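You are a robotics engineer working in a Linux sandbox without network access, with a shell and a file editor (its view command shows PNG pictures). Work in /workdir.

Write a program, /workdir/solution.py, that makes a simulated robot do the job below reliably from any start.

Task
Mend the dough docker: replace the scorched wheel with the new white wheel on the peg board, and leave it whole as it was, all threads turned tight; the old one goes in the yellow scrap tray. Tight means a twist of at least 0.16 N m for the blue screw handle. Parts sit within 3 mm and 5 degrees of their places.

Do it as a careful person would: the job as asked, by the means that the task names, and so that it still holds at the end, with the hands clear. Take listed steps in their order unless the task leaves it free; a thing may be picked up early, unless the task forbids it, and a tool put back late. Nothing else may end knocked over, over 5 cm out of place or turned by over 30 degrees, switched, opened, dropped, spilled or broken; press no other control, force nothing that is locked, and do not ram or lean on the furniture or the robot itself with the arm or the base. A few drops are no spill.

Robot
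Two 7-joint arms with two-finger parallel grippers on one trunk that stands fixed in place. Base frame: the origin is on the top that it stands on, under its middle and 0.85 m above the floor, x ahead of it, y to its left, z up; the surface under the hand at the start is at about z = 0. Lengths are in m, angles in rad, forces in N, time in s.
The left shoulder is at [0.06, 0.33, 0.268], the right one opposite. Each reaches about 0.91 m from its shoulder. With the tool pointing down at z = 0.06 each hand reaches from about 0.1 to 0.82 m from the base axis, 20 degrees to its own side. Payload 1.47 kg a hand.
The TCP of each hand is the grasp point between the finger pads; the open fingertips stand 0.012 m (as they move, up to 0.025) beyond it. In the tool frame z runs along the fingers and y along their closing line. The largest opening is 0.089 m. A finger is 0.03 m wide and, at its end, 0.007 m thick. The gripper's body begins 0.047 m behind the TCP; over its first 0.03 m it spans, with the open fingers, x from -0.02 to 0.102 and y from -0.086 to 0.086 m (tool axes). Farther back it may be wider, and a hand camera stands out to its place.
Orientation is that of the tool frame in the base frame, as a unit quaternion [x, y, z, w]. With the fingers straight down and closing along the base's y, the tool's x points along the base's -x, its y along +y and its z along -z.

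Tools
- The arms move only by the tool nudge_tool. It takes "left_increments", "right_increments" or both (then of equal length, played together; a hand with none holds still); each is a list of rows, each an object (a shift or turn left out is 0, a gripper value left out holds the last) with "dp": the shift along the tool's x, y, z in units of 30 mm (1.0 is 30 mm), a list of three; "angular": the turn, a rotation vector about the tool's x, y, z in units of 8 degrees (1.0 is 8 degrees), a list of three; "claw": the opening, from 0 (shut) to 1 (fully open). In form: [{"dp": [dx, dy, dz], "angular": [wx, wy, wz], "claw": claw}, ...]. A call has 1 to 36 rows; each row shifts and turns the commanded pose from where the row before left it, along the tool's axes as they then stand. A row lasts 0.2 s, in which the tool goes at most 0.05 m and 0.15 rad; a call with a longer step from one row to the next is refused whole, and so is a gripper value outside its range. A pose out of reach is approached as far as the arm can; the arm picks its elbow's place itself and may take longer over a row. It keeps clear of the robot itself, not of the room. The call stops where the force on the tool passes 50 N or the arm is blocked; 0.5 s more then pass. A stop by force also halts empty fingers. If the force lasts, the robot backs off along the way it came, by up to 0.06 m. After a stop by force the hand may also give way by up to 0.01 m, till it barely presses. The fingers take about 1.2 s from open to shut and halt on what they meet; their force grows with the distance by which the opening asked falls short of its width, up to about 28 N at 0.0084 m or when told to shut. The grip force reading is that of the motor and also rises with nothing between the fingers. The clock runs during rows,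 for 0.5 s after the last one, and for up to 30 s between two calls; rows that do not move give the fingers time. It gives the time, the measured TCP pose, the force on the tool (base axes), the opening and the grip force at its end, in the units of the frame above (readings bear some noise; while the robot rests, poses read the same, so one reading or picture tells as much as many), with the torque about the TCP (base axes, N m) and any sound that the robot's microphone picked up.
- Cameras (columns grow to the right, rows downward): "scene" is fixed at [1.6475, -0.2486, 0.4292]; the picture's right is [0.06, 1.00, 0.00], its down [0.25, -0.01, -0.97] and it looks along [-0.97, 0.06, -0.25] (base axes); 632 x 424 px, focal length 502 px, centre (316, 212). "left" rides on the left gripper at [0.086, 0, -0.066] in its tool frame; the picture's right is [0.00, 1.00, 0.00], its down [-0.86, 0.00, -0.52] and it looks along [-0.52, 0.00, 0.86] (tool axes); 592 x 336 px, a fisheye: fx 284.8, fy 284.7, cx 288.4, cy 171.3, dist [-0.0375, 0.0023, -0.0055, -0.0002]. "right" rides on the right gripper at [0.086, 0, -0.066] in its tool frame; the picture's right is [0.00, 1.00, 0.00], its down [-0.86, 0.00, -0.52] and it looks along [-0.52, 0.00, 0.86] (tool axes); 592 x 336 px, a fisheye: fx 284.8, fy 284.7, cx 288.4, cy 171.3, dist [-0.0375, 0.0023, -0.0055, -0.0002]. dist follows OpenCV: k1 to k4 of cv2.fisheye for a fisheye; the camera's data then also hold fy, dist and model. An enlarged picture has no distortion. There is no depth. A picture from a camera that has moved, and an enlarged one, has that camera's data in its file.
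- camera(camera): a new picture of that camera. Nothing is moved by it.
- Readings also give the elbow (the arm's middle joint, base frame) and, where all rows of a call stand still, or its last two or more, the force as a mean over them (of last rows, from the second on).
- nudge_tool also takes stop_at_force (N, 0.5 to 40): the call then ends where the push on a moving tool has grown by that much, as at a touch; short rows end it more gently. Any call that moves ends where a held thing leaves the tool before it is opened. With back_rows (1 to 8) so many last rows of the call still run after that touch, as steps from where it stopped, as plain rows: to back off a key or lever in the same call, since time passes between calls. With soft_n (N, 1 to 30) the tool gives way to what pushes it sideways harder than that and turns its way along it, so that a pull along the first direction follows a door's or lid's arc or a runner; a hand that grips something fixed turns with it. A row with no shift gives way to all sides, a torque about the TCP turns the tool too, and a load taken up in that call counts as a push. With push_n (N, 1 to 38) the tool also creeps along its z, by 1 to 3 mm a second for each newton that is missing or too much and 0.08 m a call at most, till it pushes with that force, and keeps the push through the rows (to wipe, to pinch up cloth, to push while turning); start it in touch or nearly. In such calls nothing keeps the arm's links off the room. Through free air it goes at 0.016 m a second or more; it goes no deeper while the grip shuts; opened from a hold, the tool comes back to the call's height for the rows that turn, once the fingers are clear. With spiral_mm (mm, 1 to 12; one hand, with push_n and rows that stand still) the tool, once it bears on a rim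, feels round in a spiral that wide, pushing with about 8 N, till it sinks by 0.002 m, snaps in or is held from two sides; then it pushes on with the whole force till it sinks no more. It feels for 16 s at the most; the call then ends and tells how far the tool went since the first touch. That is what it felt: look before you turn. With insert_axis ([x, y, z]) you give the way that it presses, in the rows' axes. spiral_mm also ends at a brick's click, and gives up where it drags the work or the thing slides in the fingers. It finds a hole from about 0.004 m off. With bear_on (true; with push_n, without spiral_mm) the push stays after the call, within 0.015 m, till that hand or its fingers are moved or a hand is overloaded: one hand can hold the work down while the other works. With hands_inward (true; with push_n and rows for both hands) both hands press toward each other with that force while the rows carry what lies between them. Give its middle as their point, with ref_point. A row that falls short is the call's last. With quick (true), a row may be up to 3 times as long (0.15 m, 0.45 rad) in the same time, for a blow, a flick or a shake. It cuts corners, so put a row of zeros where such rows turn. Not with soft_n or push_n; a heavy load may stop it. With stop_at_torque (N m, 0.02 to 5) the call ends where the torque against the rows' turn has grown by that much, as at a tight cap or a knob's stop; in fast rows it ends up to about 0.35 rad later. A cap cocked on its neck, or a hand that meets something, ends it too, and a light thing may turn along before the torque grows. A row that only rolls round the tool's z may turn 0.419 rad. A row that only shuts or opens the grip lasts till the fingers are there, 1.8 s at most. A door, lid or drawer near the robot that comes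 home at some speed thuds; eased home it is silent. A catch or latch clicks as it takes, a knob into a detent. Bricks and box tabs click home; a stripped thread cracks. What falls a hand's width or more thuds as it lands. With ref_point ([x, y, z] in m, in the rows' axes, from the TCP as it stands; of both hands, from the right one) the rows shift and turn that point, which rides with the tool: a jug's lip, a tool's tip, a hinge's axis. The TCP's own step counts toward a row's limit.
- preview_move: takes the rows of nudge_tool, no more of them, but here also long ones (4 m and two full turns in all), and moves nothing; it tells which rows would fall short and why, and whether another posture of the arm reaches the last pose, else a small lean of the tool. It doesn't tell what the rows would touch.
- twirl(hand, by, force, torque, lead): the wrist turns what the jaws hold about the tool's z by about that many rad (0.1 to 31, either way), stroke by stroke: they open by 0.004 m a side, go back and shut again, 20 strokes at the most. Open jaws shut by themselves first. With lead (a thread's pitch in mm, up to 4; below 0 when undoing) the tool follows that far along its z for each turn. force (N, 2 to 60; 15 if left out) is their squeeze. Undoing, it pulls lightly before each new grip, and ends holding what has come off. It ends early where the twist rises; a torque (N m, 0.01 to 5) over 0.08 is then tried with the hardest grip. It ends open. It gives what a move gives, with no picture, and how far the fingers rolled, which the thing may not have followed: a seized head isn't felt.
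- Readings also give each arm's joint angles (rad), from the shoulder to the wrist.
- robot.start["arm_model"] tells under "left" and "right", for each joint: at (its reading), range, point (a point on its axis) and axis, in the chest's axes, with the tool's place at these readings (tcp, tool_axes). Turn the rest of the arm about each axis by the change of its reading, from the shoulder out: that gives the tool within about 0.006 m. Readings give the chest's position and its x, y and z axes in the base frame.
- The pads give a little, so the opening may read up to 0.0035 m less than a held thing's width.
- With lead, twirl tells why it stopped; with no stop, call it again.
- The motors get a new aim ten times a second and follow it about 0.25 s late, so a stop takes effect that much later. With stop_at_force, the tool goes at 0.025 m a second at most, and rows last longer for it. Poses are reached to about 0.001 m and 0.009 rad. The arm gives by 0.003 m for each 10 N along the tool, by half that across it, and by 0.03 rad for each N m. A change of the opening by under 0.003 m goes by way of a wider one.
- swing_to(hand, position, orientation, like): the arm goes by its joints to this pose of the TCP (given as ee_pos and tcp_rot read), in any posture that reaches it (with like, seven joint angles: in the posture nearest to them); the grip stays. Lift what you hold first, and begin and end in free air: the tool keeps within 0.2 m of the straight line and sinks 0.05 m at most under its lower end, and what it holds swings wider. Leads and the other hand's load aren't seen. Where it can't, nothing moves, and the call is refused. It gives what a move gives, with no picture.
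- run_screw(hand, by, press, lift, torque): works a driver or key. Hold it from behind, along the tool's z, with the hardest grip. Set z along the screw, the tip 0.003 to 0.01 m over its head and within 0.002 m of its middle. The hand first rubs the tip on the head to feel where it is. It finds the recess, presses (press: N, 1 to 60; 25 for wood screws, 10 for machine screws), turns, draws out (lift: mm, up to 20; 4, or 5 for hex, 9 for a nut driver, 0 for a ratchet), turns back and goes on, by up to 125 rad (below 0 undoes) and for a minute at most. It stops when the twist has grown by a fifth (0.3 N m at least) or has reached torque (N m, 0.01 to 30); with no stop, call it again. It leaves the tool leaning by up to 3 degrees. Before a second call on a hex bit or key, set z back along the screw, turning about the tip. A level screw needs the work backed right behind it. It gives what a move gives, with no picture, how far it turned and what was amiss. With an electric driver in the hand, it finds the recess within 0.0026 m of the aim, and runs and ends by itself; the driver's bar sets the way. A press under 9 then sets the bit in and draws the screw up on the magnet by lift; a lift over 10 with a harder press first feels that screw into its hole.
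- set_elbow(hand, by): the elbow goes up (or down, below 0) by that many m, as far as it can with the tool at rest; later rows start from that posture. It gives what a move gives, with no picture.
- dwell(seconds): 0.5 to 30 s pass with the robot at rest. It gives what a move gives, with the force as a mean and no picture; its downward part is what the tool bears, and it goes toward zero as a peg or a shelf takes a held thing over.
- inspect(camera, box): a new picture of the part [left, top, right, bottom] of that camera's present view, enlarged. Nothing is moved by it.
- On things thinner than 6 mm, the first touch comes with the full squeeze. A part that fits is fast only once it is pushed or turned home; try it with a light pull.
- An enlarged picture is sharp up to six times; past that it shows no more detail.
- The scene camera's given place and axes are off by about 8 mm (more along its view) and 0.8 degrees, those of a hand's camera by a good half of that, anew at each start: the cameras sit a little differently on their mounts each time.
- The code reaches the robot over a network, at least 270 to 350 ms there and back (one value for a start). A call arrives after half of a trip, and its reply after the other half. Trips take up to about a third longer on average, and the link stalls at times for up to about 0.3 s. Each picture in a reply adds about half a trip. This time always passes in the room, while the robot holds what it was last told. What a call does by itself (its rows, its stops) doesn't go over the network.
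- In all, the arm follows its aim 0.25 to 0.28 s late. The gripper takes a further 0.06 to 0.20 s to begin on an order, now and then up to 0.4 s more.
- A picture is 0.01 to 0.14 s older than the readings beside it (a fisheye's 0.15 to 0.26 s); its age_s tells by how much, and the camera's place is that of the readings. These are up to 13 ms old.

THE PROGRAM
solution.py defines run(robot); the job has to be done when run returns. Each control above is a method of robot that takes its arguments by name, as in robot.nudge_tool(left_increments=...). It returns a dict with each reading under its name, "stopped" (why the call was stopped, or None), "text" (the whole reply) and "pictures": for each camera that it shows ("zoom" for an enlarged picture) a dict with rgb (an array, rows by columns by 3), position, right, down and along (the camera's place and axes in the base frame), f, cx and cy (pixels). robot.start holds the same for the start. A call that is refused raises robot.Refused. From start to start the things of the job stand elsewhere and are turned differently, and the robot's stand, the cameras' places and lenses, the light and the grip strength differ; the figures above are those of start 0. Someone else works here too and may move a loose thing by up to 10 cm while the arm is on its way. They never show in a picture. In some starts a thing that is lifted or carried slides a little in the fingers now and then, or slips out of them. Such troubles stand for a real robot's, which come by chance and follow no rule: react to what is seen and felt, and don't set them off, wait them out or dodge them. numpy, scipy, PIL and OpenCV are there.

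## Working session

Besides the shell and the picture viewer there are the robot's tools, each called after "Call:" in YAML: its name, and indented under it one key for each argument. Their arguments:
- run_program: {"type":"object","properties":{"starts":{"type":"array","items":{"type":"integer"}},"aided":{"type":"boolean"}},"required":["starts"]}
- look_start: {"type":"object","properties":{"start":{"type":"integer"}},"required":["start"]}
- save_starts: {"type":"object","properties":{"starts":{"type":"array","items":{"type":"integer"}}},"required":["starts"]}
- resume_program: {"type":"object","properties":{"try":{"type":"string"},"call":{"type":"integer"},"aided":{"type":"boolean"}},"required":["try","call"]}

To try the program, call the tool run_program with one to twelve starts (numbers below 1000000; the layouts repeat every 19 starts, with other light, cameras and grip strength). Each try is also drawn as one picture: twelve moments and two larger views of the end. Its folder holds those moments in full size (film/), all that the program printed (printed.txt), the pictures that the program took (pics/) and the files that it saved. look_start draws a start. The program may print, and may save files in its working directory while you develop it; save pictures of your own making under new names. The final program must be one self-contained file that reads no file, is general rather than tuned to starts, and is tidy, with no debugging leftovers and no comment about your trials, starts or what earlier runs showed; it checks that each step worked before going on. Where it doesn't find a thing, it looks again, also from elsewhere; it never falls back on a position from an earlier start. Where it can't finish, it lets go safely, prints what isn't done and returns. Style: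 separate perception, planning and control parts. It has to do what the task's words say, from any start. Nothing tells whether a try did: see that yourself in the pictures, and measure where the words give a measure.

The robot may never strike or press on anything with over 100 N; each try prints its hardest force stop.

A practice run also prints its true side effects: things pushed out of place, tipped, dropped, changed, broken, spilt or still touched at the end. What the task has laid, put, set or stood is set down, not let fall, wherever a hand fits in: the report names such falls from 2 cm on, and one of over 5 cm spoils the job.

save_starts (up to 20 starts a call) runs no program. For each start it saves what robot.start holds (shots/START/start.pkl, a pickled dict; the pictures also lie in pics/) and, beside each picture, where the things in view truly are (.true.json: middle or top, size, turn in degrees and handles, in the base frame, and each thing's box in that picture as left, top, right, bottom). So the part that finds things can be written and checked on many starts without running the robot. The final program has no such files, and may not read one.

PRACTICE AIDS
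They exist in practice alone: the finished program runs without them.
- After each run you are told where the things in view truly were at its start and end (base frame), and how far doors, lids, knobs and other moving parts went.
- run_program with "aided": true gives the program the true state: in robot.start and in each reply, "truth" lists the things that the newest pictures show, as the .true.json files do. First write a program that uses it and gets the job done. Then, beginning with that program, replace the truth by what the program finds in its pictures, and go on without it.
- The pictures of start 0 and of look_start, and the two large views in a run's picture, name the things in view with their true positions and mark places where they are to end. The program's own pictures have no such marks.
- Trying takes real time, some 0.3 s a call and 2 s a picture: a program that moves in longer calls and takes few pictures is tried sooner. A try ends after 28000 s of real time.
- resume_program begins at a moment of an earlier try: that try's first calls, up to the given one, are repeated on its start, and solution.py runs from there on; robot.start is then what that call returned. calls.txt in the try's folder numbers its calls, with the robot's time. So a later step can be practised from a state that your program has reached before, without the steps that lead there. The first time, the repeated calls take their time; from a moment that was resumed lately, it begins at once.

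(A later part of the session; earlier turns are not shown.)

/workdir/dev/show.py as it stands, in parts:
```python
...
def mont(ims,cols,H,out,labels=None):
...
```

View /workdir/runs/010_start21/film.png

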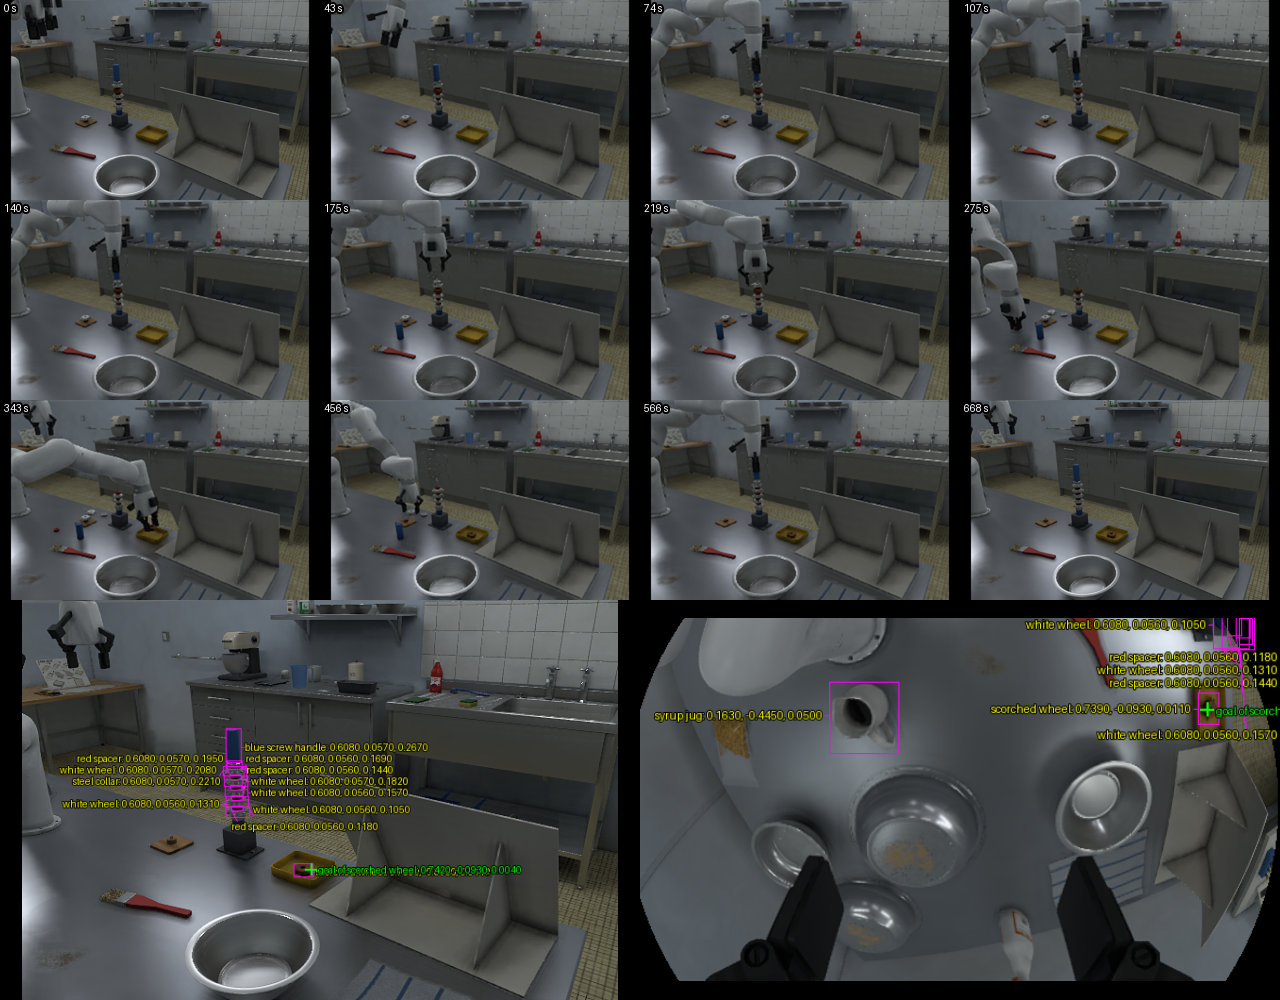

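```bash
cd /workdir; cat > dev/lg.sh <<'E'
#!/bin/bash
# lg.sh RUN FROM TO : compact log between two call numbers
awk -v a=$2 -v b=$3 '/^\[[0-9]+\]/{n=substr($1,2)+0} n>=a&&n<=b' /workdir/runs/$1/log.txt | grep -v -E '^\[[0-9]+\] (inspect|camera)|see_upright [0-9.]+s $' | awk '/see_on_spindle/{h=$0;next} /see_again/{h=""} h!=""{print h;h=""} {print}' | sed -E -e 's/ q( -?[0-9]\.[0-9]){7}//; s/^\[([0-9]+)\] [0-9]+\/[0-9]+/\1/; s/ [0-9.]+s / /; s/ ttilt 0//; s/ tilt 0.0//; s/row [0-9]+ +the force on the tool chang/F/; s/0\.([0-9]{4})/.\1/g; s/ p-?0 / /; s/^ +/ /' | cut -c1-${4:-170}
E
chmod +x dev/lg.sh; dev/lg.sh 010_start21 125 310 | grep -v -E 'settle.follow|regrip|\.open'
```

```text
126 l rise.follow n5 p .3121 .0586 .0998 y-120 w .0418 f -0.1 0.4 0.4 tz -0.01  
 see_again spacer q 0.82 p .3092 .0608 .0063 yaw 0 err -0.8 0.8 0.3 yaw -121
== examine white wheel
129 l cross.follow n16 p .6035 .0572 .2901 y-120 w .0720 f 0.3 -0.4 0.2 tz 0.01  
 see_on_spindle scorched wheel q 0.46 p .6077 .0572 .1828 yaw 16 err -0.3 0.2 -0.2 yaw 0
 spikes_present [46, 106, 136, 226, 256, 316]
== move scorched wheel right
== stretch
131 l cross.follow n7 p .5313 .0935 .4311 y-120 w .0720 f -0.2 0.1 0.3 tz 0.01  
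132 l stretch.swing n0 p .2595 .3601 .4300 y64 w .0720 f -0.2 0.2 -0.1 tz 0.00  
== stretch
133 r stretch.swing n0 p .4839 -.0113 .4302 y-53 w .0889 f 0.0 0.3 -0.5 tz 0.00  
== calibrate right scorched wheel
134 r cross.follow n11 p .5966 .0372 .2925 y-120 w .0889 f 0.0 -0.1 0.1 tz -0.01  
 calibrated scorched wheel q 0.00 p .6077 .0572 .1828 yaw 16 err -0.3 0.2 -0.2 yaw 0 cam 0.0 0.0 0.0 0.00 0.00 0.00
136 r cross.follow n15 p .5941 .0430 .2920 y-99 p4 w .0889 f -0.5 -0.2 -0.3 tz 0.01  ['right hand out of reach, approached as far as the arm can: row 4 (row 4: the arm is
== stretch
137 r cross.follow n8 p .4950 -.0259 .4323 y-99 w .0889 f -0.6 -0.2 0.4 tz 0.00  
138 r stretch.swing n0 p .4854 -.0142 .4295 y-53 w .0889 f 0.3 0.5 -0.9 tz 0.02  
139 r cross.follow n8 p .5948 .0637 .2927 y-30 p20 w .0889 f 0.1 0.4 0.0 tz -0.01  
 calibrated scorched wheel q 0.51 p .6077 .0572 .1828 yaw 16 err -0.3 0.2 -0.2 yaw 0 cam 1.1 1.4 0.0 -0.13 -0.18 0.09
== take scorched wheel
142 r cross.follow n3 p .6035 .0585 .2885 y-29 p15 w .0720 f -0.1 -0.3 -0.1 tz 0.04  
 see_again scorched wheel q 0.47 p .6078 .0571 .1829 yaw 16 err -0.2 0.1 -0.1 yaw 0
144 r take.feel n18 p .6021 .0604 .1999 y-29 p15 w .0720 f 0.7 -0.7 0.1 tz 0.01  
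147 r take.grip n1 p .6041 .0590 .2000 y-29 p15 w .0542 f -0.1 0.1 0.2 tz -0.02  
148 r take.feel n18 p .6036 .0596 .2897 y-29 p15 w .0542 f 0.3 0.7 -0.6 tz -0.05  
== put_in_tray right
149 r cross.follow n15 p .7304 -.0889 .1046 y-46 p15 w .0542 f 0.5 -0.1 -0.9 tz 0.00  
150 r rise.follow n4 p .7303 -.0901 .1431 y-46 p15 w .0542 f -0.1 -0.2 -0.0 tz 0.01  
 sightings ['scrap tray q 0.94 p .7417 -.0915 .0127 yaw 135 err -0.3 0.5 -0.3 yaw -0']
 see_in_hand scorched wheel q 0.61 p .0001 .0006 .0180 tilt 0.9 yaw -0 err -0.6 0.9 -0.3 yaw -0 slid -0.4 0.6 0.4
157 r lower.feel n8 p .7374 -.0889 .0336 y-45 p15 w .0542 f 0.4 0.6 0.1 tz 0.01  
158 r lower.feel n11 p .7369 -.0884 .0293 y-45 p15 w .0542 f -0.1 0.1 -0.1 tz 0.01 STOP F 
160 r rise.follow n5 p .7375 -.0866 .1031 y-45 p15 w .0613 f -0.2 0.3 0.1 tz 0.04  
 see_again scorched wheel q 0.54 p .7388 -.0926 .0111 yaw -1 err -0.2 0.4 0.1 yaw -1
162 r rise.follow n4 p .7386 -.0884 .1448 y-45 p15 w .0613 f -0.2 -0.4 0.4 tz 0.00  
 sightings ['scrap tray q 0.94 p .7413 -.0922 .0122 yaw 135 err -0.7 0.8 -0.8 yaw -0']
== move white wheel left
== stretch
164 r cross.follow n12 p .5584 -.1516 .4309 y-45 w .0613 f -0.3 -0.2 0.6 tz 0.03  
165 r stretch.swing n0 p .2597 -.3598 .4298 y-64 w .0613 f -0.3 -0.5 0.0 tz -0.01  
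== stretch
166 l stretch.swing n0 p .4841 .0118 .4300 y53 w .0720 f 0.4 -0.6 -0.3 tz 0.01  
== take white wheel
167 l cross.follow n12 p .4361 .1215 .1193 y57 w .0720 f 0.1 0.2 -0.2 tz 0.00  
 see_again white wheel q 0.91 p .4393 .1228 .0277 yaw 12 err -0.7 0.8 0.7 yaw 0
170 l take.feel n16 p .4408 .1227 .0455 y57 w .0720 f 0.2 -0.3 -1.1 tz -0.01  
 see_again white wheel q 0.84 p .4394 .1226 .0276 yaw 12 err -0.6 0.6 0.6 yaw 0
174 l take.grip n1 p .4390 .1230 .0447 y57 w .0544 f -0.1 0.2 0.4 tz 0.02  
175 l take.feel n16 p .4404 .1233 .1192 y57 w .0544 f 0.1 -0.4 -0.3 tz -0.01  
== put_on_spindle left
176 l cross.follow n14 p .6071 .0567 .2889 y61 w .0544 f 0.2 -0.2 0.0 tz 0.01  
 see_in_hand white wheel q 0.71 p .0008 .0007 .0174 tilt 1.2 yaw 16 err -0.5 0.1 0.7 yaw -0 slid 0.7 0.7 0.3
179 l lower.feel n18 p .6087 .0579 .2044 y61 w .0544 f -1.0 -0.6 -0.5 tz 0.01  
180 l lower.feel n10 p .6091 .0575 .2003 y61 w .0544 f -0.2 0.0 0.7 tz 0.05 STOP F 
182 l rise.follow n6 p .6093 .0575 .2894 y61 w .0725 f -0.1 -0.1 0.2 tz 0.02  
 see_again white wheel q 0.73 p .6079 .0574 .1832 yaw 16 err -1.1 0.4 0.2 yaw -0
== move spacer left
== take spacer
185 l cross.follow n16 p .3087 .0615 .1013 y45 w .0425 f -0.2 -0.4 -0.4 tz 0.00  
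 see_again spacer q 0.91 p .3091 .0607 .0062 yaw 0 err -0.9 0.7 0.2 yaw -121
187 l take.feel n15 p .3096 .0605 .0266 y45 w .0425 f -0.4 0.1 -1.1 tz -0.02  
 see_again spacer q 0.91 p .3090 .0604 .0065 yaw 0 err -1.0 0.4 0.5 yaw -121
193 l take.grip n1 p .3092 .0605 .0269 y45 w .0252 f -0.0 0.1 -0.3 tz 0.01  
194 l take.feel n16 p .3098 .0609 .1022 y45 w .0252 f 0.2 1.2 -0.6 tz -0.01  
== put_on_spindle left
195 l cross.follow n16 p .6077 .0583 .2908 y60 w .0252 f 0.5 0.1 -0.0 tz -0.02  
 see_in_hand spacer q 0.82 p .0008 .0007 .0208 yaw 15 err -0.9 0.7 0.4 yaw -120 ttilt 1 slid 0.4 0.7 0.3
201 l lower.feel n15 p .6083 .0559 .2229 y60 w .0252 f -0.1 -0.4 -0.3 tz 0.00  
202 l lower.feel n12 p .6075 .0575 .2165 y60 w .0252 f 0.5 -0.2 0.3 tz 0.02 STOP F 
204 l rise.follow n5 p .6091 .0556 .2892 y60 w .0426 f -0.4 0.2 0.1 tz -0.03  
 see_again spacer q 0.73 p .6069 .0576 .1960 yaw -0 err -1.1 0.6 1.0 yaw -136
== move white wheel left
== take white wheel
207 l cross.follow n15 p .4588 .2410 .0994 y60 w .0723 f -0.1 0.1 -0.1 tz 0.01  
 see_again white wheel q 0.83 p .4591 .2393 .0075 yaw 15 err -0.9 0.3 0.5 yaw -0
209 l take.feel n15 p .4591 .2399 .0243 y60 w .0723 f 0.1 0.0 -0.1 tz -0.02  
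 see_again white wheel q 0.80 p .4591 .2394 .0076 yaw 15 err -0.9 0.4 0.6 yaw -0
212 l take.grip n1 p .4589 .2390 .0245 y60 w .0546 f -0.3 0.5 0.2 tz -0.03  
213 l take.feel n16 p .4603 .2382 .0999 y60 w .0546 f -0.1 -0.3 0.2 tz 0.01  
== put_on_spindle left
214 l cross.follow n16 p .6066 .0603 .2892 y61 w .0546 f 0.2 0.0 0.0 tz -0.05  
 see_in_hand white wheel q 0.67 p .0001 .0007 .0170 yaw 16 err -0.7 0.3 0.4 yaw 0 slid 0.7 0.7 0.1
220 l lower.feel n11 p .6088 .0557 .2326 y62 w .0546 f 0.1 -0.2 -0.4 tz -0.01  
221 l lower.feel n13 p .6080 .0562 .2257 y62 w .0546 f -1.1 1.0 0.4 tz 0.03 STOP F 
223 l rise.follow n5 p .6072 .0565 .2894 y61 w .0723 f -0.3 0.2 0.5 tz 0.03  
 see_again white wheel q 0.67 p .6076 .0572 .2089 yaw 17 err -0.4 0.2 0.9 yaw -0
== move collar left
== take collar
226 l cross.follow n13 p .5287 .1906 .1044 y75 w .0504 f -0.1 0.1 0.1 tz 0.01  
 see_again collar q 0.89 p .5288 .1892 .0066 yaw 0 err -0.2 0.2 0.6 yaw -151
229 l take.feel n15 p .5282 .1903 .0269 y75 w .0500 f 0.1 0.1 0.4 tz 0.02  
 see_again collar q 0.91 p .5288 .1890 .0066 yaw 0 err -0.2 0.0 0.6 yaw -151
235 l take.grip n1 p .5289 .1900 .0275 y75 w .0329 f 0.1 -0.3 0.2 tz -0.02  
236 l take.feel n15 p .5286 .1887 .1023 y75 w .0329 f 0.4 -0.1 -1.1 tz 0.03  
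== put_on_spindle left
237 l cross.follow n14 p .6077 .0571 .2944 y60 w .0329 f -0.0 0.1 -0.7 tz -0.03  
 see_in_hand collar q 0.85 p .0016 .0007 .0212 tilt 0.6 yaw -15 err -0.4 -0.1 0.3 yaw -151 slid 0.7 0.7 0.3
240 l lower.feel n8 p .6096 .0591 .2475 y60 p-1 w .0329 f 0.1 -0.5 -1.9 tz 0.03  
241 l lower.feel n11 p .6094 .0574 .2429 y60 w .0329 f -0.9 -0.3 0.8 tz 0.05 STOP F 
243 l rise.follow n5 p .6092 .0577 .2943 y60 w .0504 f -0.1 -0.1 0.7 tz -0.04  
 see_again collar q 0.81 p .6079 .0574 .2213 yaw -0 err -1.1 0.4 0.3 yaw -136
== move handle left
== take handle
246 l cross.follow n13 p .4255 -.0423 .1383 y60 w .0462 f 0.1 -0.1 0.1 tz 0.00  
 see_again handle q 0.92 p .4284 -.0404 .0372 yaw 59 err -0.6 0.6 0.2 yaw 0
249 l take.feel n15 p .4284 -.0386 .0623 y59 w .0462 f -0.6 -0.2 0.2 tz 0.02  
 see_again handle q 0.91 p .4281 -.0403 .0371 yaw 59 err -0.9 0.7 0.1 yaw -0
252 l take.grip n1 p .4288 -.0406 .0621 y59 w .0263 f -0.2 -0.2 0.1 tz -0.03  
253 l take.feel n16 p .4302 -.0407 .1384 y59 w .0263 f -0.3 0.1 -0.7 tz -0.02  
== put_on_spindle left
254 l cross.follow n32 p .6049 .0577 .3430 y-105 w .0263 f 0.3 0.4 -0.5 tz -0.01  
 see_in_hand handle q 0.84 p -.0006 .0007 .0265 tilt 1.5 yaw -105 err -1.1 -1.2 -1.1 yaw 0 slid -0.8 0.7 1.5
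259 l lower.feel n3 p .6073 .0575 .3065 y-105 p1 w .0263 f 1.2 -0.3 -0.4 tz -0.06  
260 l lower.feel n11 p .6078 .0578 .2994 y-105 p1 w .0263 f -0.4 0.4 0.8 tz 0.06 STOP F 
== screw
261 l start_thread.stroke n32 p .6074 .0567 .2984 y0 p1 w .0263 f 1.4 -0.4 0.1 tz -0.01  
266 l screw.stroke n14 p .6082 .0579 .2963 y0 w .0261 f -0.8 -1.0 -0.1 tz -0.03  
270 l screw.stroke n14 p .6082 .0578 .2957 y1 w .0260 f -0.6 -0.5 -0.2 tz 0.06  
276 l screw.stroke n14 p .6078 .0569 .2955 y0 w .0260 f 1.2 -0.8 2.4 tz -0.03  
280 l screw.stroke n14 p .6068 .0563 .2943 y1 w .0262 f 0.6 -0.4 2.3 tz -0.03  
285 l screw.stroke n14 p .6084 .0577 .2924 y1 w .0259 f 0.3 -1.8 0.6 tz -0.03  
290 l screw.stroke n14 p .6071 .0575 .2907 y1 w .0259 f -0.8 -1.5 -0.2 tz 0.02  
295 l screw.stroke n5 p .6083 .0574 .2902 y-155 w .0260 f -0.5 -0.3 0.6 tz 0.02 STOP row 5  the torque grew by the amou 
== tighten
296 l screw.tighten n3 p .6085 .0576 .2902 y-157 w .0260 f 0.5 -0.6 -0.1 tz 0.08  
297 l screw.tighten n3 p .6087 .0572 .2902 y-158 w .0260 f 1.3 -1.3 -0.0 tz 0.18  
298 l screw.tighten n3 p .6090 .0569 .2902 y-160 w .0260 f 1.5 -0.9 0.0 tz 0.19  
299 l screw.tighten n3 p .6086 .0570 .2902 y-162 w .0260 f 3.2 -1.5 -0.1 tz 0.27  
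300 l screw.tighten n3 p .6089 .0568 .2901 y-164 w .0260 f 1.6 -1.2 -0.2 tz 0.25  
301 l screw.tighten n3 p .6087 .0569 .2902 y-166 w .0260 f 2.8 -1.4 -0.1 tz 0.28  
303 l rise.follow n5 p .6065 .0587 .3425 y-167 w .0466 f -0.4 -0.0 0.2 tz 0.02  
 see_again handle q 0.96 p .6073 .0569 .2666 yaw 15 err -0.7 -0.1 -0.4 yaw -0
The docker is mended.
== let_go
== stretch
305 l cross.follow n6 p .5362 .0946 .4318 y-167 w .0466 f -0.5 0.4 0.2 tz 0.00  
306 l stretch.swing n0 p .2599 .3595 .4295 y64 w .0466 f -0.4 -0.7 0.0 tz -0.02  
308 calls, 2220 s
```

```bash
cd /workdir; for s in 19 20 21 22 23 24 25 26; do echo "--- $s"; grep -E 'scorched wheel q' runs/010_start$s/log.txt | grep -v see_again | sed -E 's/ p .*err/ err/; s/ttilt 0//; s/ [0-9.]+s scorched wheel//; s/^ +//' | awk '{printf "%s %s; ", $1,$3}'; echo; done; grep -n -E 'Trying' runs/010_start{19,24,25,26}/log.txt | head -20
```

```text
--- 19
see_on_spindle 0.00; see_on_spindle 0.44; see_on_spindle 0.44; see_on_spindle 0.43; see_on_spindle 0.44; see_on_spindle 0.44; see_on_spindle 0.44; see_on_spindle 0.43; see_on_spindle 0.43; see_on_spindle 0.44; see_on_spindle 0.43; 
--- 20
see_on_spindle 0.00; see_on_spindle 0.43; see_on_spindle 0.46; calibrated 0.48; see_on_spindle 0.47; see_in_hand 0.58; 
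--- 21
see_on_spindle 0.00; see_on_spindle 0.46; calibrated 0.00; calibrated 0.51; see_on_spindle 0.47; see_in_hand 0.61; 
--- 22
see_on_spindle 0.00; see_on_spindle 0.46; calibrated 0.49; see_on_spindle 0.53; see_in_hand 0.60; 
--- 23
see_on_spindle 0.00; see_on_spindle 0.47; calibrated 0.00; calibrated 0.50; see_on_spindle 0.50; see_in_hand 0.59; 
--- 24
see_on_spindle 0.00; see_on_spindle 0.48; calibrated 0.00; calibrated 0.51; see_on_spindle 0.46; see_in_hand 0.54; 
--- 25
see_on_spindle 0.00; see_on_spindle 0.47; calibrated 0.47; see_on_spindle 0.48; see_in_hand 0.54; 
--- 26
see_on_spindle 0.00; see_on_spindle 0.44; see_on_spindle 0.45; calibrated 0.46; see_on_spindle 0.52; see_in_hand 0.57; 
runs/010_start19/log.txt:140:Trying again: the white wheel slipped out of the left hand.
runs/010_start19/log.txt:222:Trying again: there is no wheel on top of the stack.
runs/010_start19/log.txt:230:Trying again: there is no wheel on top of the stack.
runs/010_start19/log.txt:238:Trying again: there is no wheel on top of the stack.
runs/010_start19/log.txt:246:Trying again: there is no wheel on top of the stack.
runs/010_start19/log.txt:254:Trying again: there is no wheel on top of the stack.
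runs/010_start19/log.txt:262:Trying again: there is no wheel on top of the stack.
runs/010_start19/log.txt:270:Trying again: there is no wheel on top of the stack.
runs/010_start19/log.txt:278:Trying again: there is no wheel on top of the stack.
runs/010_start19/log.txt:286:Trying again: there is no wheel on top of the stack.
runs/010_start19/log.txt:294:Trying again: there is no wheel on top of the stack.
runs/010_start24/log.txt:267:Trying again: the fingers met something on their way to the spacer.
runs/010_start25/log.txt:102:Trying again: the collar slipped out of the left hand.
runs/010_start25/log.txt:323:Trying again: the white wheel is not where it was.
runs/010_start26/log.txt:179:Trying again: there is no wheel on top of the stack.
runs/010_start26/log.txt:282:Trying again: the spacer slipped out of the left hand.
runs/010_start26/log.txt:324:Trying again: there is no free way for the hand.
runs/010_start26/log.txt:328:Trying again: there is no free way for the hand.
runs/010_start26/log.txt:332:Trying again: there is no free way for the hand.
runs/010_start26/log.txt:336:Trying again: there is no free way for the hand.
```

```bash
cd /workdir; grep -B14 -A48 -m1 'Trying' runs/010_start19/log.txt | grep -v -E '^\[[0-9]+\] (inspect|camera)|see_upright [0-9.]+s $' | sed -E 's/ q( -?[0-9]\.[0-9]){7}//' | cut -c1-330
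```

```text
    see_on_spindle 0.3s white wheel q 0.74 p 0.5369 -0.0140 0.2081 tilt 0.0 yaw 17 err -1.1 -0.0 0.1 yaw -0 ttilt 0
    see_again 0.3s white wheel q 0.74 p 0.5369 -0.0140 0.2081 tilt 0.0 yaw 17 err -1.1 -0.0 0.1 yaw -0 ttilt 0
[92] 811/221 l take.feel n13 p 0.5362 -0.0138 0.2255 y-118 p-0 w 0.0719 f -0.4 0.3 0.6 tz 0.00  
[93] 813/222 l settle.follow n3 p 0.5370 -0.0138 0.2259 y-119 p0 w 0.0719 f 0.1 0.3 -0.4 tz -0.02  
[94] 815/224 l settle.follow n3 p 0.5369 -0.0138 0.2247 y-118 p0 w 0.0719 f 0.4 0.1 -0.3 tz -0.02  
[95] 826/226 l take.grip n1 p 0.5370 -0.0138 0.2249 y-118 p0 w 0.0545 f 0.0 -0.0 0.2 tz -0.03  
[96] 842/229 l take.feel n13 p 0.5373 -0.0145 0.2891 y-118 p-0 w 0.0545 f 0.1 0.7 0.2 tz 0.03  
== park left left
[97] 850/234 l cross.follow n15 p 0.3805 0.1912 0.0956 y-105 p0 w 0.0545 f -0.0 0.2 -0.8 tz 0.00  
    see_in_hand 0.2s white wheel q 0.69 p 0.0008 0.0003 0.0166 tilt 0.0 yaw 29 err -1.3 0.2 0.1 yaw -1 ttilt 0 slid 1.1 0.3 -0.2
    is_bare_below 0.0s True
[100] 861/237 l settle.follow n5 p 0.3800 0.1881 0.0484 y-105 p0 w 0.0004 f 0.5 0.1 0.1 tz 0.01 STOP row 5  the held thing left the too 
Trying again: the white wheel slipped out of the left hand.
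== recover white wheel
[101] 864/239 l recover.open n1 p 0.3800 0.1881 0.0484 y-105 p0 w 0.0717 f -0.1 -0.1 0.0 tz -0.01  
[102] 867/241 l rise.follow n5 p 0.3788 0.1882 0.1246 y-105 p1 w 0.0717 f -0.4 0.2 0.6 tz 0.00  
== search white wheel
[103] 871/244 l cross.follow n11 p 0.3510 0.1369 0.4030 y-120 p-20 w 0.0717 f -0.0 0.5 0.2 tz 0.02  
    see_upright 6.0s ['white wheel q 0.77 p 0.3818 0.1905 0.0073 tilt 0.0 yaw -1 err -0.2 2.5 0.3 yaw -0 ttilt 0', 'white wheel q 0.76 p 0.3818 0.1906 0.0075 tilt 0.0 yaw 28 err -0.2 2.6 0.5 yaw -1 ttilt 0']
    see_upright 6.2s ['white wheel q 0.76 p 0.4021 0.0877 0.0277 tilt 0.0 yaw 17 err -0.9 3.7 0.7 yaw -0 ttilt 0', 'white wheel q 0.76 p 0.4021 0.0877 0.0276 tilt 0.0 yaw 17 err -0.9 3.7 0.6 yaw -0 ttilt 0']
    see_dropped 45.1s ['white wheel q 0.77 p 0.3818 0.1905 0.0073 tilt 0.0 yaw -1 err -0.2 2.5 0.3 yaw -0 ttilt 0', 'white wheel q 0.76 p 0.3818 0.1906 0.0075 tilt 0.0 yaw 28 err -0.2 2.6 0.5 yaw -1 ttilt 0', 'white wheel q 0.76 p 0.4021 0.0877 0.0277 tilt 0.0 yaw 17 err -0.9 3.7 0.7 yaw -0 ttilt 0', 'white wheel q 0.76 p 0.4021
[105] 948/278 l cross.follow n11 p 0.3707 0.1689 0.1178 y-120 p-0 w 0.0717 f 0.2 -0.0 -0.5 tz 0.01  
    see_dropped 0.8s ['white wheel q 0.79 p 0.3815 0.1879 0.0073 tilt 0.0 yaw -1 err -0.5 -0.1 0.3 yaw -0 ttilt 0', 'white wheel q 0.54 p 0.3815 0.1879 0.0074 tilt 0.0 yaw 21 err -0.5 -0.1 0.4 yaw -8 ttilt 0', 'white wheel q 0.24 p 0.3871 0.1945 0.0258 tilt 0.0 yaw 1 err 5.1 6.5 18.8 yaw 2 ttilt 0', 'white wheel q 0.22 p 0.3795 
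    shows_hole 0.0s True
== take white wheel
[107] 954/281 l cross.follow n4 p 0.3820 0.1885 0.0988 y-106 p-0 w 0.0717 f 0.0 0.1 0.1 tz -0.03  
    see_again 0.2s white wheel q 0.83 p 0.3815 0.1880 0.0072 tilt 0.0 yaw -1 err -0.5 -0.0 0.2 yaw -0 ttilt 0
[109] 962/286 l take.feel n15 p 0.3818 0.1890 0.0231 y-106 p-0 w 0.0717 f 0.0 -0.6 0.4 tz 0.03  
[110] 963/288 l settle.follow n3 p 0.3815 0.1877 0.0247 y-106 p-0 w 0.0717 f 0.1 -0.2 -0.3 tz -0.02  
    see_again 0.2s white wheel q 0.77 p 0.3812 0.1874 0.0072 tilt 0.0 yaw -1 err -0.8 -0.6 0.2 yaw -0 ttilt 0
[112] 969/290 l take.grip n1 p 0.3816 0.1877 0.0249 y-107 p0 w 0.0544 f 0.0 0.1 0.1 tz -0.01  
[113] 973/294 l take.feel n15 p 0.3814 0.1877 0.0997 y-107 p0 w 0.0544 f 0.4 0.6 -0.9 tz 0.02  
== park left left
[114] 976/296 l cross.follow n3 p 0.3808 0.1897 0.0995 y-105 p-0 w 0.0544 f -0.1 0.0 -0.3 tz -0.03  
    see_in_hand 0.2s white wheel q 0.69 p 0.0009 0.0003 0.0179 tilt 0.0 yaw -0 err -0.9 -0.0 0.7 yaw -0 ttilt 1 slid 1.2 0.3 0.2
    is_bare_below 0.0s True
[117] 985/299 l settle.follow n5 p 0.3790 0.1913 0.0510 y-105 p0 w 0.0544 f 0.2 0.1 -0.3 tz 0.02  
[118] 986/301 l settle.follow n3 p 0.3793 0.1888 0.0494 y-105 p0 w 0.0544 f 0.1 -0.2 -0.3 tz -0.01  
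[119] 988/302 l settle.follow n3 p 0.3795 0.1889 0.0493 y-105 p1 w 0.0544 f 0.1 0.2 -0.4 tz 0.01  
[120] 990/304 l settle.follow n3 p 0.3795 0.1901 0.0505 y-105 p0 w 0.0544 f -0.2 -0.1 0.0 tz 0.00  
[121] 993/306 l lower.feel n5 p 0.3802 0.1891 0.0315 y-105 p0 w 0.0544 f 0.1 0.6 0.3 tz -0.02  
[122] 998/308 l lower.feel n12 p 0.3798 0.1889 0.0249 y-105 p0 w 0.0544 f -0.3 0.2 0.9 tz 0.00 STOP row 8  the force on the tool chang 
[123] 1000/309 l release.open n1 p 0.3799 0.1890 0.0248 y-105 p0 w 0.0723 f -0.1 0.2 -0.0 tz -0.01  
[124] 1002/311 l rise.follow n5 p 0.3808 0.1888 0.0988 y-105 p0 w 0.0723 f 0.1 0.3 0.1 tz 0.02  
    see_again 0.2s white wheel q 0.83 p 0.3793 0.1892 0.0069 tilt 0.0 yaw -0 err -0.7 0.2 -0.1 yaw -0 ttilt 0
== move spacer left
== take spacer
[126] 1007/314 l take.open n1 p 0.3807 0.1888 0.0985 y-105 p0 w 0.0422 f -0.1 0.0 -0.2 tz 0.00  
[127] 1011/318 l cross.follow n16 p 0.5342 -0.0149 0.2911 y-121 p0 w 0.0422 f 0.2 -0.1 -0.1 tz -0.05  
```

```bash
cd /workdir; f() { grep -v -E '^\[[0-9]+\] (inspect|camera)|see_upright [0-9.]+s $|see_on_spindle' | sed -E 's/ q( -?[0-9]\.[0-9]){7}//; s/ ttilt 0//g; s/ tilt 0.0//g' | cut -c1-$1; }; sed -n 272,330p runs/010_start26/log.txt | f 300; echo; sed -n 258,272p runs/010_start24/log.txt | f 200
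```

```text
[181] 1161/400 l take.feel n16 p 0.3593 0.1612 0.0270 y75 p0 w 0.0426 f 0.2 -0.2 0.2 tz 0.01  
[182] 1162/402 l settle.follow n3 p 0.3605 0.1614 0.0274 y75 p-0 w 0.0426 f 0.0 0.0 0.1 tz -0.02  
[183] 1164/403 l settle.follow n3 p 0.3595 0.1616 0.0271 y75 p-0 w 0.0426 f -0.2 -0.1 0.2 tz 0.00  
    see_again 0.2s spacer q 0.90 p 0.3600 0.1618 0.0063 yaw -0 err -0.0 0.8 0.3 yaw -150
[185] 1169/405 l take.grip n1 p 0.3595 0.1617 0.0271 y75 p-0 w 0.0252 f -0.0 -0.2 0.0 tz -0.02  
[186] 1174/409 l take.feel n15 p 0.3595 0.1623 0.1022 y75 p-0 w 0.0252 f 0.7 -0.3 0.9 tz -0.01  
== put_on_spindle left
[187] 1179/412 l cross.follow n14 p 0.4325 0.0225 0.2886 y60 p-0 w 0.0000 f 2.3 -1.5 0.2 tz 0.01 STOP row 12 the held thing left the too ['heard: thud']
Trying again: the spacer slipped out of the left hand.
== recover spacer
[188] 1181/414 l recover.open n1 p 0.4325 0.0228 0.2886 y60 p-0 w 0.0420 f 0.1 0.1 0.0 tz 0.00  
[189] 1182/416 l rise.follow n5 p 0.4323 0.0220 0.3416 y60 p-0 w 0.0420 f -0.2 0.4 0.1 tz -0.01  
== search spacer
[190] 1184/418 l cross.follow n4 p 0.4435 0.0418 0.3051 y60 p-0 w 0.0420 f 0.5 -0.0 -0.2 tz -0.03  
[192] 1189/421 l cross.follow n6 p 0.4621 0.0746 0.4041 y60 p-20 w 0.0420 f 0.0 0.2 0.3 tz 0.00  
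    see_upright 0.2s ['spacer q 0.52 p 0.4291 0.0887 0.0058 yaw 0 err 1.1 -1.3 -7.2 yaw -170 ttilt 90']
    see_dropped 0.7s ['spacer q 0.71 p 0.4284 0.0883 0.0130 tilt 90.0 yaw 165 err 0.4 -1.7 -0.0 yaw -5 ttilt 90', 'spacer q 0.64 p 0.4282 0.0892 0.0129 tilt 90.0 yaw -176 err 0.2 -0.8 -0.1 yaw 14 ttilt 90', 'spacer q 0.52 p 0.4291 0.0887 0.0058 yaw 0 err 1.1 -1.3 -7.2 yaw -170 ttilt 90']
[194] 1201/431 l cross.follow n36 p 0.4277 0.1048 0.1825 y-90 p20 w 0.0420 f 0.2 -0.7 0.0 tz 0.00  
[195] 1202/432 l cross.follow n4 p 0.4271 0.1048 0.1240 y-90 p20 w 0.0420 f 0.2 -0.3 -0.1 tz 0.03  
    see_dropped 0.4s ['spacer q 0.87 p 0.4288 0.0913 0.0138 tilt 90.0 yaw 169 err 0.8 1.3 0.8 yaw -1 ttilt 90', 'spacer q 0.87 p 0.4288 0.0913 0.0138 tilt 90.0 yaw 169 err 0.8 1.3 0.8 yaw -1 ttilt 90', 'spacer q 0.34 p 0.4297 0.0942 0.0046 yaw 0 err 1.7 4.2 -8.4 yaw -170 ttilt 90']
== take spacer
[197] 1207/435 l cross.follow n5 p 0.4313 0.1008 0.1060 y-101 p30 w 0.0420 f 0.0 -0.4 0.0 tz 0.02  
    see_again 0.4s spacer q 0.90 p 0.4289 0.0908 0.0134 tilt 90.0 yaw 169 err 0.9 0.8 0.4 yaw -1 ttilt 90
[199] 1213/440 l take.feel n15 p 0.4312 0.1017 0.0311 y-101 p30 w 0.0420 f 0.2 0.2 0.4 tz 0.00  
[200] 1214/441 l settle.follow n3 p 0.4314 0.1009 0.0314 y-101 p30 w 0.0420 f 0.1 -0.0 -0.0 tz 0.01  
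[201] 1215/442 l settle.follow n3 p 0.4308 0.1009 0.0311 y-101 p30 w 0.0420 f -0.1 0.0 0.1 tz 0.01  
    see_again 0.2s spacer q 0.80 p 0.4287 0.0904 0.0131 tilt 90.0 yaw 169 err 0.7 0.4 0.1 yaw -1 ttilt 90
[203] 1219/445 l take.grip n1 p 0.4307 0.1009 0.0310 y-101 p30 w 0.0260 f 0.1 -0.1 -0.3 tz -0.03  
[204] 1224/449 l take.feel n16 p 0.4296 0.1003 0.1057 y-101 p30 w 0.0260 f -0.2 0.0 1.1 tz 0.00  
== park left left
[205] 1237/456 l cross.follow n31 p 0.3708 0.1783 0.1006 y90 p-59 w 0.0250 f -0.1 0.1 -0.1 tz 0.00  
    see_in_hand 0.3s spacer q 0.83 p -0.0012 0.0007 0.0209 tilt 1.7 yaw -0 err -0.2 0.9 0.5 yaw 45 ttilt 1 slid -1.1 0.7 -0.0
[207] 1243/459 l cross.follow n6 p 0.3791 0.1742 0.1008 y60 p-58 w 0.0250 f 0.5 0.1 -0.1 tz 0.01  
    see_in_hand 0.3s spacer q 0.82 p -0.0012 0.0007 0.0208 tilt 1.0 yaw -30 err 0.5 0.9 0.7 yaw 44 slid 0.0 0.0 -0.0
    is_bare_below 0.0s False
[210] 1252/464 l cross.follow n9 p 0.2261 0.1142 0.1017 y15 p-58 w 0.0250 f -0.3 -0.1 -0.5 tz -0.01  
    see_in_hand 0.3s spacer q 0.81 p -0.0012 0.0007 0.0209 tilt 1.5 yaw -75 err -0.5 0.9 0.1 yaw 44 ttilt 1 slid -0.1 -0.0 0.1
    is_bare_below 0.0s False
Trying again: there is no free way for the hand.
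== recover spacer
[213] 1266/470 l rise.follow n5 p 0.2264 0.1141 0.1760 y15 p-58 w 0.0250 f 0.2 -0.0 0.4 tz -0.02  
== park left left
Trying again: there is no free way for the hand.
== recover spacer
[214] 1274/474 l rise.follow n6 p 0.2271 0.1140 0.2507 y15 p-58 w 0.0250 f -0.3 0.3 0.5 tz -0.04  

    see_again 0.3s white wheel q 0.70 p 0.4312 0.0214 0.1827 yaw 18 err 0.2 0.4 -0.3 yaw 1
== move spacer left
== take spacer
[178] 1152/406 l take.open n1 p 0.4304 0.0221 0.2892 y32 p-0 w 0.0419 f 0.1 -0.0 0.0 tz 0.01  
[179] 1156/410 l cross.follow n15 p 0.2750 0.2350 0.1019 y45 p-15 w 0.0419 f 0.1 0.2 -0.7 tz 0.02  
    see_again 0.1s spacer q 0.93 p 0.2694 0.2315 0.0061 yaw -0 err -0.6 0.5 0.1 yaw -136
[181] 1164/415 l take.feel n16 p 0.2738 0.2367 0.0268 y45 p-15 w 0.0419 f 0.5 0.2 1.1 tz -0.03 STOP row 16 the force on the tool chang 
Trying again: the fingers met something on their way to the spacer.
== recover spacer
[182] 1166/417 l rise.follow n5 p 0.2733 0.2362 0.1016 y45 p-15 w 0.0425 f -0.5 -0.1 0.2 tz 0.01  
== take spacer
```

```bash
cd /workdir; f() { grep -v -E '^\[[0-9]+\] (inspect|camera)|see_upright [0-9.]+s $|see_on_spindle|settle.follow' | sed -E 's/ q( -?[0-9]\.[0-9]){7}//; s/ ttilt 0//g; s/ tilt 0.0//g' | cut -c1-$1; }; sed -n 99,135p runs/010_start25/log.txt | f 300; echo; sed -n 316,342p runs/010_start25/log.txt | f 300
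```

```text
[78] 727/182 l take.grip n1 p 0.4665 -0.0151 0.2422 y-105 p-0 w 0.0340 f -0.1 0.3 0.3 tz -0.01  
[79] 739/185 l take.feel n11 p 0.4661 -0.0149 0.2771 y-105 p-0 w 0.0000 f 1.0 0.8 0.9 tz 0.03 STOP row 9  the held thing left the too 
Trying again: the collar slipped out of the left hand.
== recover collar
[80] 742/186 l recover.open n1 p 0.4661 -0.0148 0.2772 y-105 p-0 w 0.0497 f -0.0 -0.2 -0.1 tz -0.01  
[81] 744/188 l rise.follow n5 p 0.4661 -0.0146 0.3299 y-105 p-0 w 0.0497 f -0.3 -0.1 0.2 tz -0.01  
== search collar
[82] 748/190 l cross.follow n5 p 0.4561 -0.0334 0.3304 y-120 p0 w 0.0497 f 0.3 0.2 0.2 tz -0.01  
== take collar
[84] 753/193 l cross.follow n4 p 0.4698 -0.0124 0.2981 y-120 p0 w 0.0497 f 0.1 -0.4 -0.1 tz 0.01  
    see_again 0.2s collar q 0.75 p 0.4673 -0.0144 0.2211 yaw 0 err 0.3 -0.4 0.1 yaw -136
[87] 762/198 l take.feel n11 p 0.4671 -0.0141 0.2410 y-120 p-0 w 0.0497 f 0.5 -0.8 0.1 tz 0.00  
[89] 773/201 l take.grip n1 p 0.4671 -0.0143 0.2421 y-120 p-0 w 0.0329 f -0.1 -0.0 0.2 tz 0.01  
[90] 787/204 l take.feel n11 p 0.4666 -0.0153 0.2949 y-120 p-0 w 0.0329 f 0.2 -0.9 -0.3 tz -0.03  
== park left left
[91] 797/208 l cross.follow n14 p 0.3706 0.0993 0.1028 y-120 p0 w 0.0329 f 0.1 0.0 -0.8 tz 0.00  
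    see_in_hand 0.2s collar q 0.75 p -0.0009 -0.0001 0.0207 tilt 1.7 yaw 0 err 0.2 -0.2 0.3 yaw -136 slid -1.0 -0.1 -0.3
    is_bare_below 0.0s True
[97] 820/215 l lower.feel n5 p 0.3702 0.1009 0.0326 y-120 p-0 w 0.0329 f 0.3 0.0 -0.4 tz -0.02  
[98] 825/217 l lower.feel n11 p 0.3709 0.1007 0.0267 y-120 p0 w 0.0329 f 1.0 0.2 0.9 tz -0.01 STOP row 7  the force on the tool chang 
[99] 827/219 l release.open n1 p 0.3708 0.1007 0.0266 y-120 p0 w 0.0503 f -0.0 -0.3 -0.1 tz 0.00  
[100] 830/221 l rise.follow n5 p 0.3699 0.0981 0.1006 y-120 p0 w 0.0503 f -0.4 0.1 0.5 tz -0.02  
    see_again 0.2s collar q 0.78 p 0.3714 0.1006 0.0059 yaw -0 err 0.4 -0.4 -0.1 yaw -136

[217] 1248/455 l take.feel n15 p 0.3014 0.1504 0.0225 y45 p-0 w 0.0721 f -0.2 -0.1 -0.6 tz -0.03  
    see_again 0.1s white wheel q 0.00 p 0.3014 0.1498 0.0069 yaw -0 err 64.4 34.8 -0.1 yaw -8
Trying again: the white wheel is not where it was.
== recover white wheel
[222] 1260/462 l rise.follow n6 p 0.3013 0.1490 0.0986 y45 p-0 w 0.0721 f -0.3 0.0 0.4 tz 0.00  
== search white wheel
[223] 1264/465 l cross.follow n11 p 0.3295 0.2013 0.4035 y60 p-20 w 0.0721 f -0.4 0.1 0.4 tz 0.01  
    see_upright 6.4s ['white wheel q 0.66 p 0.2378 0.1123 0.0066 yaw 8 err 0.8 -2.7 -0.4 yaw -0', 'white wheel q 0.53 p 0.2390 0.1119 0.0065 yaw 12 err 2.0 -3.1 -0.5 yaw 4']
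    see_upright 6.3s ['white wheel q 0.56 p 0.2404 0.1134 0.0270 yaw 8 err 3.4 -1.6 20.0 yaw 0', 'white wheel q 0.30 p 0.3695 0.0986 0.0271 yaw 24 err 132.5 -16.4 20.1 yaw -14']
    see_dropped 46.8s ['white wheel q 0.66 p 0.2378 0.1123 0.0066 yaw 8 err 0.8 -2.7 -0.4 yaw -0', 'white wheel q 0.56 p 0.2404 0.1134 0.0270 yaw 8 err 3.4 -1.6 20.0 yaw 0', 'white wheel q 0.54 p 0.0379 0.0521 0.0274 tilt 90.0 yaw -167 err -199.1 -62.9 20.4 yaw 5', 'white wheel q 0.53 p 0.2390 0.111
[225] 1351/498 l cross.follow n11 p 0.2587 0.1242 0.1167 y30 p-0 w 0.0721 f 0.2 -0.4 -0.5 tz 0.00  
    see_dropped 1.2s ['white wheel q 0.80 p 0.2373 0.1148 0.0071 yaw 8 err 0.3 -0.2 0.1 yaw -0', 'white wheel q 0.57 p 0.2373 0.1147 0.0072 yaw 15 err 0.3 -0.3 0.2 yaw 7', 'white wheel q 0.30 p 0.2339 0.1097 0.0245 yaw 7 err -3.1 -5.3 17.5 yaw -1', 'white wheel q 0.18 p 0.2233 0.1060 0.0273 tilt 90.
    shows_hole 0.0s True
== take white wheel
[227] 1357/502 l cross.follow n3 p 0.2368 0.1148 0.0991 y23 p0 w 0.0721 f -0.4 -0.3 -0.3 tz 0.00  
    see_again 0.3s white wheel q 0.84 p 0.2376 0.1148 0.0072 yaw 8 err 0.6 -0.2 0.2 yaw 0
```

```bash
cd /workdir; ls runs/010_start26/pics | grep png | tr '\n' ' ' | cut -c1-1500; cat dev/show.py | head -30; ls runs/010_start26/film
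```

```text
000_left.png 000_right.png 000_scene.png 006_zoom.png 008_zoom.png 010_zoom.png 013_zoom.png 016_left.png 018_left.png 022_zoom.png 073_zoom.png 074_left.png 084_zoom.png 088_zoom.png 098_zoom.png 100_left.png 110_zoom.png 113_zoom.png 116_zoom.png 123_zoom.png 124_left.png 130_zoom.png 134_zoom.png 141_zoom.png 142_left.png 151_zoom.png 154_zoom.png 157_zoom.png 163_zoom.png 167_zoom.png 176_right.png 177_zoom.png 185_zoom.png 188_right.png 193_zoom.png 195_zoom.png 200_zoom.png 204_zoom.png 212_zoom.png 215_zoom.png 220_zoom.png 227_zoom.png 229_left.png 233_zoom.png 235_zoom.png 239_zoom.png 244_zoom.png 246_zoom.png 247_left.png 249_zoom.png 250_left.png 
import sys,pickle,cv2,numpy as np
def mont(ims,cols,H,out,labels=None):
    o=[]
    for i,im in enumerate(ims):
        s=H/im.shape[0]; im=cv2.resize(im,(round(im.shape[1]*s),H),interpolation=cv2.INTER_AREA if s<1 else cv2.INTER_CUBIC)
        if labels: cv2.putText(im,str(labels[i]),(4,14),0,0.45,(255,255,0),1)
        o.append(im)
    W=max(i.shape[1] for i in o)
    o=[cv2.copyMakeBorder(i,0,0,0,W-i.shape[1],0) for i in o]
    while len(o)%cols: o.append(np.zeros_like(o[0]))
    cv2.imwrite(out,np.vstack([np.hstack(o[i:i+cols]) for i in range(0,len(o),cols)])[...,::-1])
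00_0s.png
01_42s.png
02_67s.png
03_92s.png
04_119s.png
05_152s.png
06_181s.png
07_230s.png
08_288s.png
09_360s.png
10_431s.png
11_512s.png
```

```bash
cd /workdir; cat > tmp/m.py <<'E'
import sys; sys.path.insert(0,'/workdir/dev')
from show import *
# m.py out cols H gain files...
out,cols,H,g=sys.argv[1],int(sys.argv[2]),int(sys.argv[3]),float(sys.argv[4])
mont([np.clip(cv2.imread(f)[...,::-1]*g,0,255).astype(np.uint8) for f in sys.argv[5:]],cols,H,out,[f.split('/')[-1] for f in sys.argv[5:]])
E
cd runs/010_start26/pics; python3 /workdir/tmp/m.py /workdir/tmp/a.png 2 336 1.4 018_left.png 229_left.png 247_left.png 250_left.png 154_zoom.png 233_zoom.png
```

```text
(no output)
```

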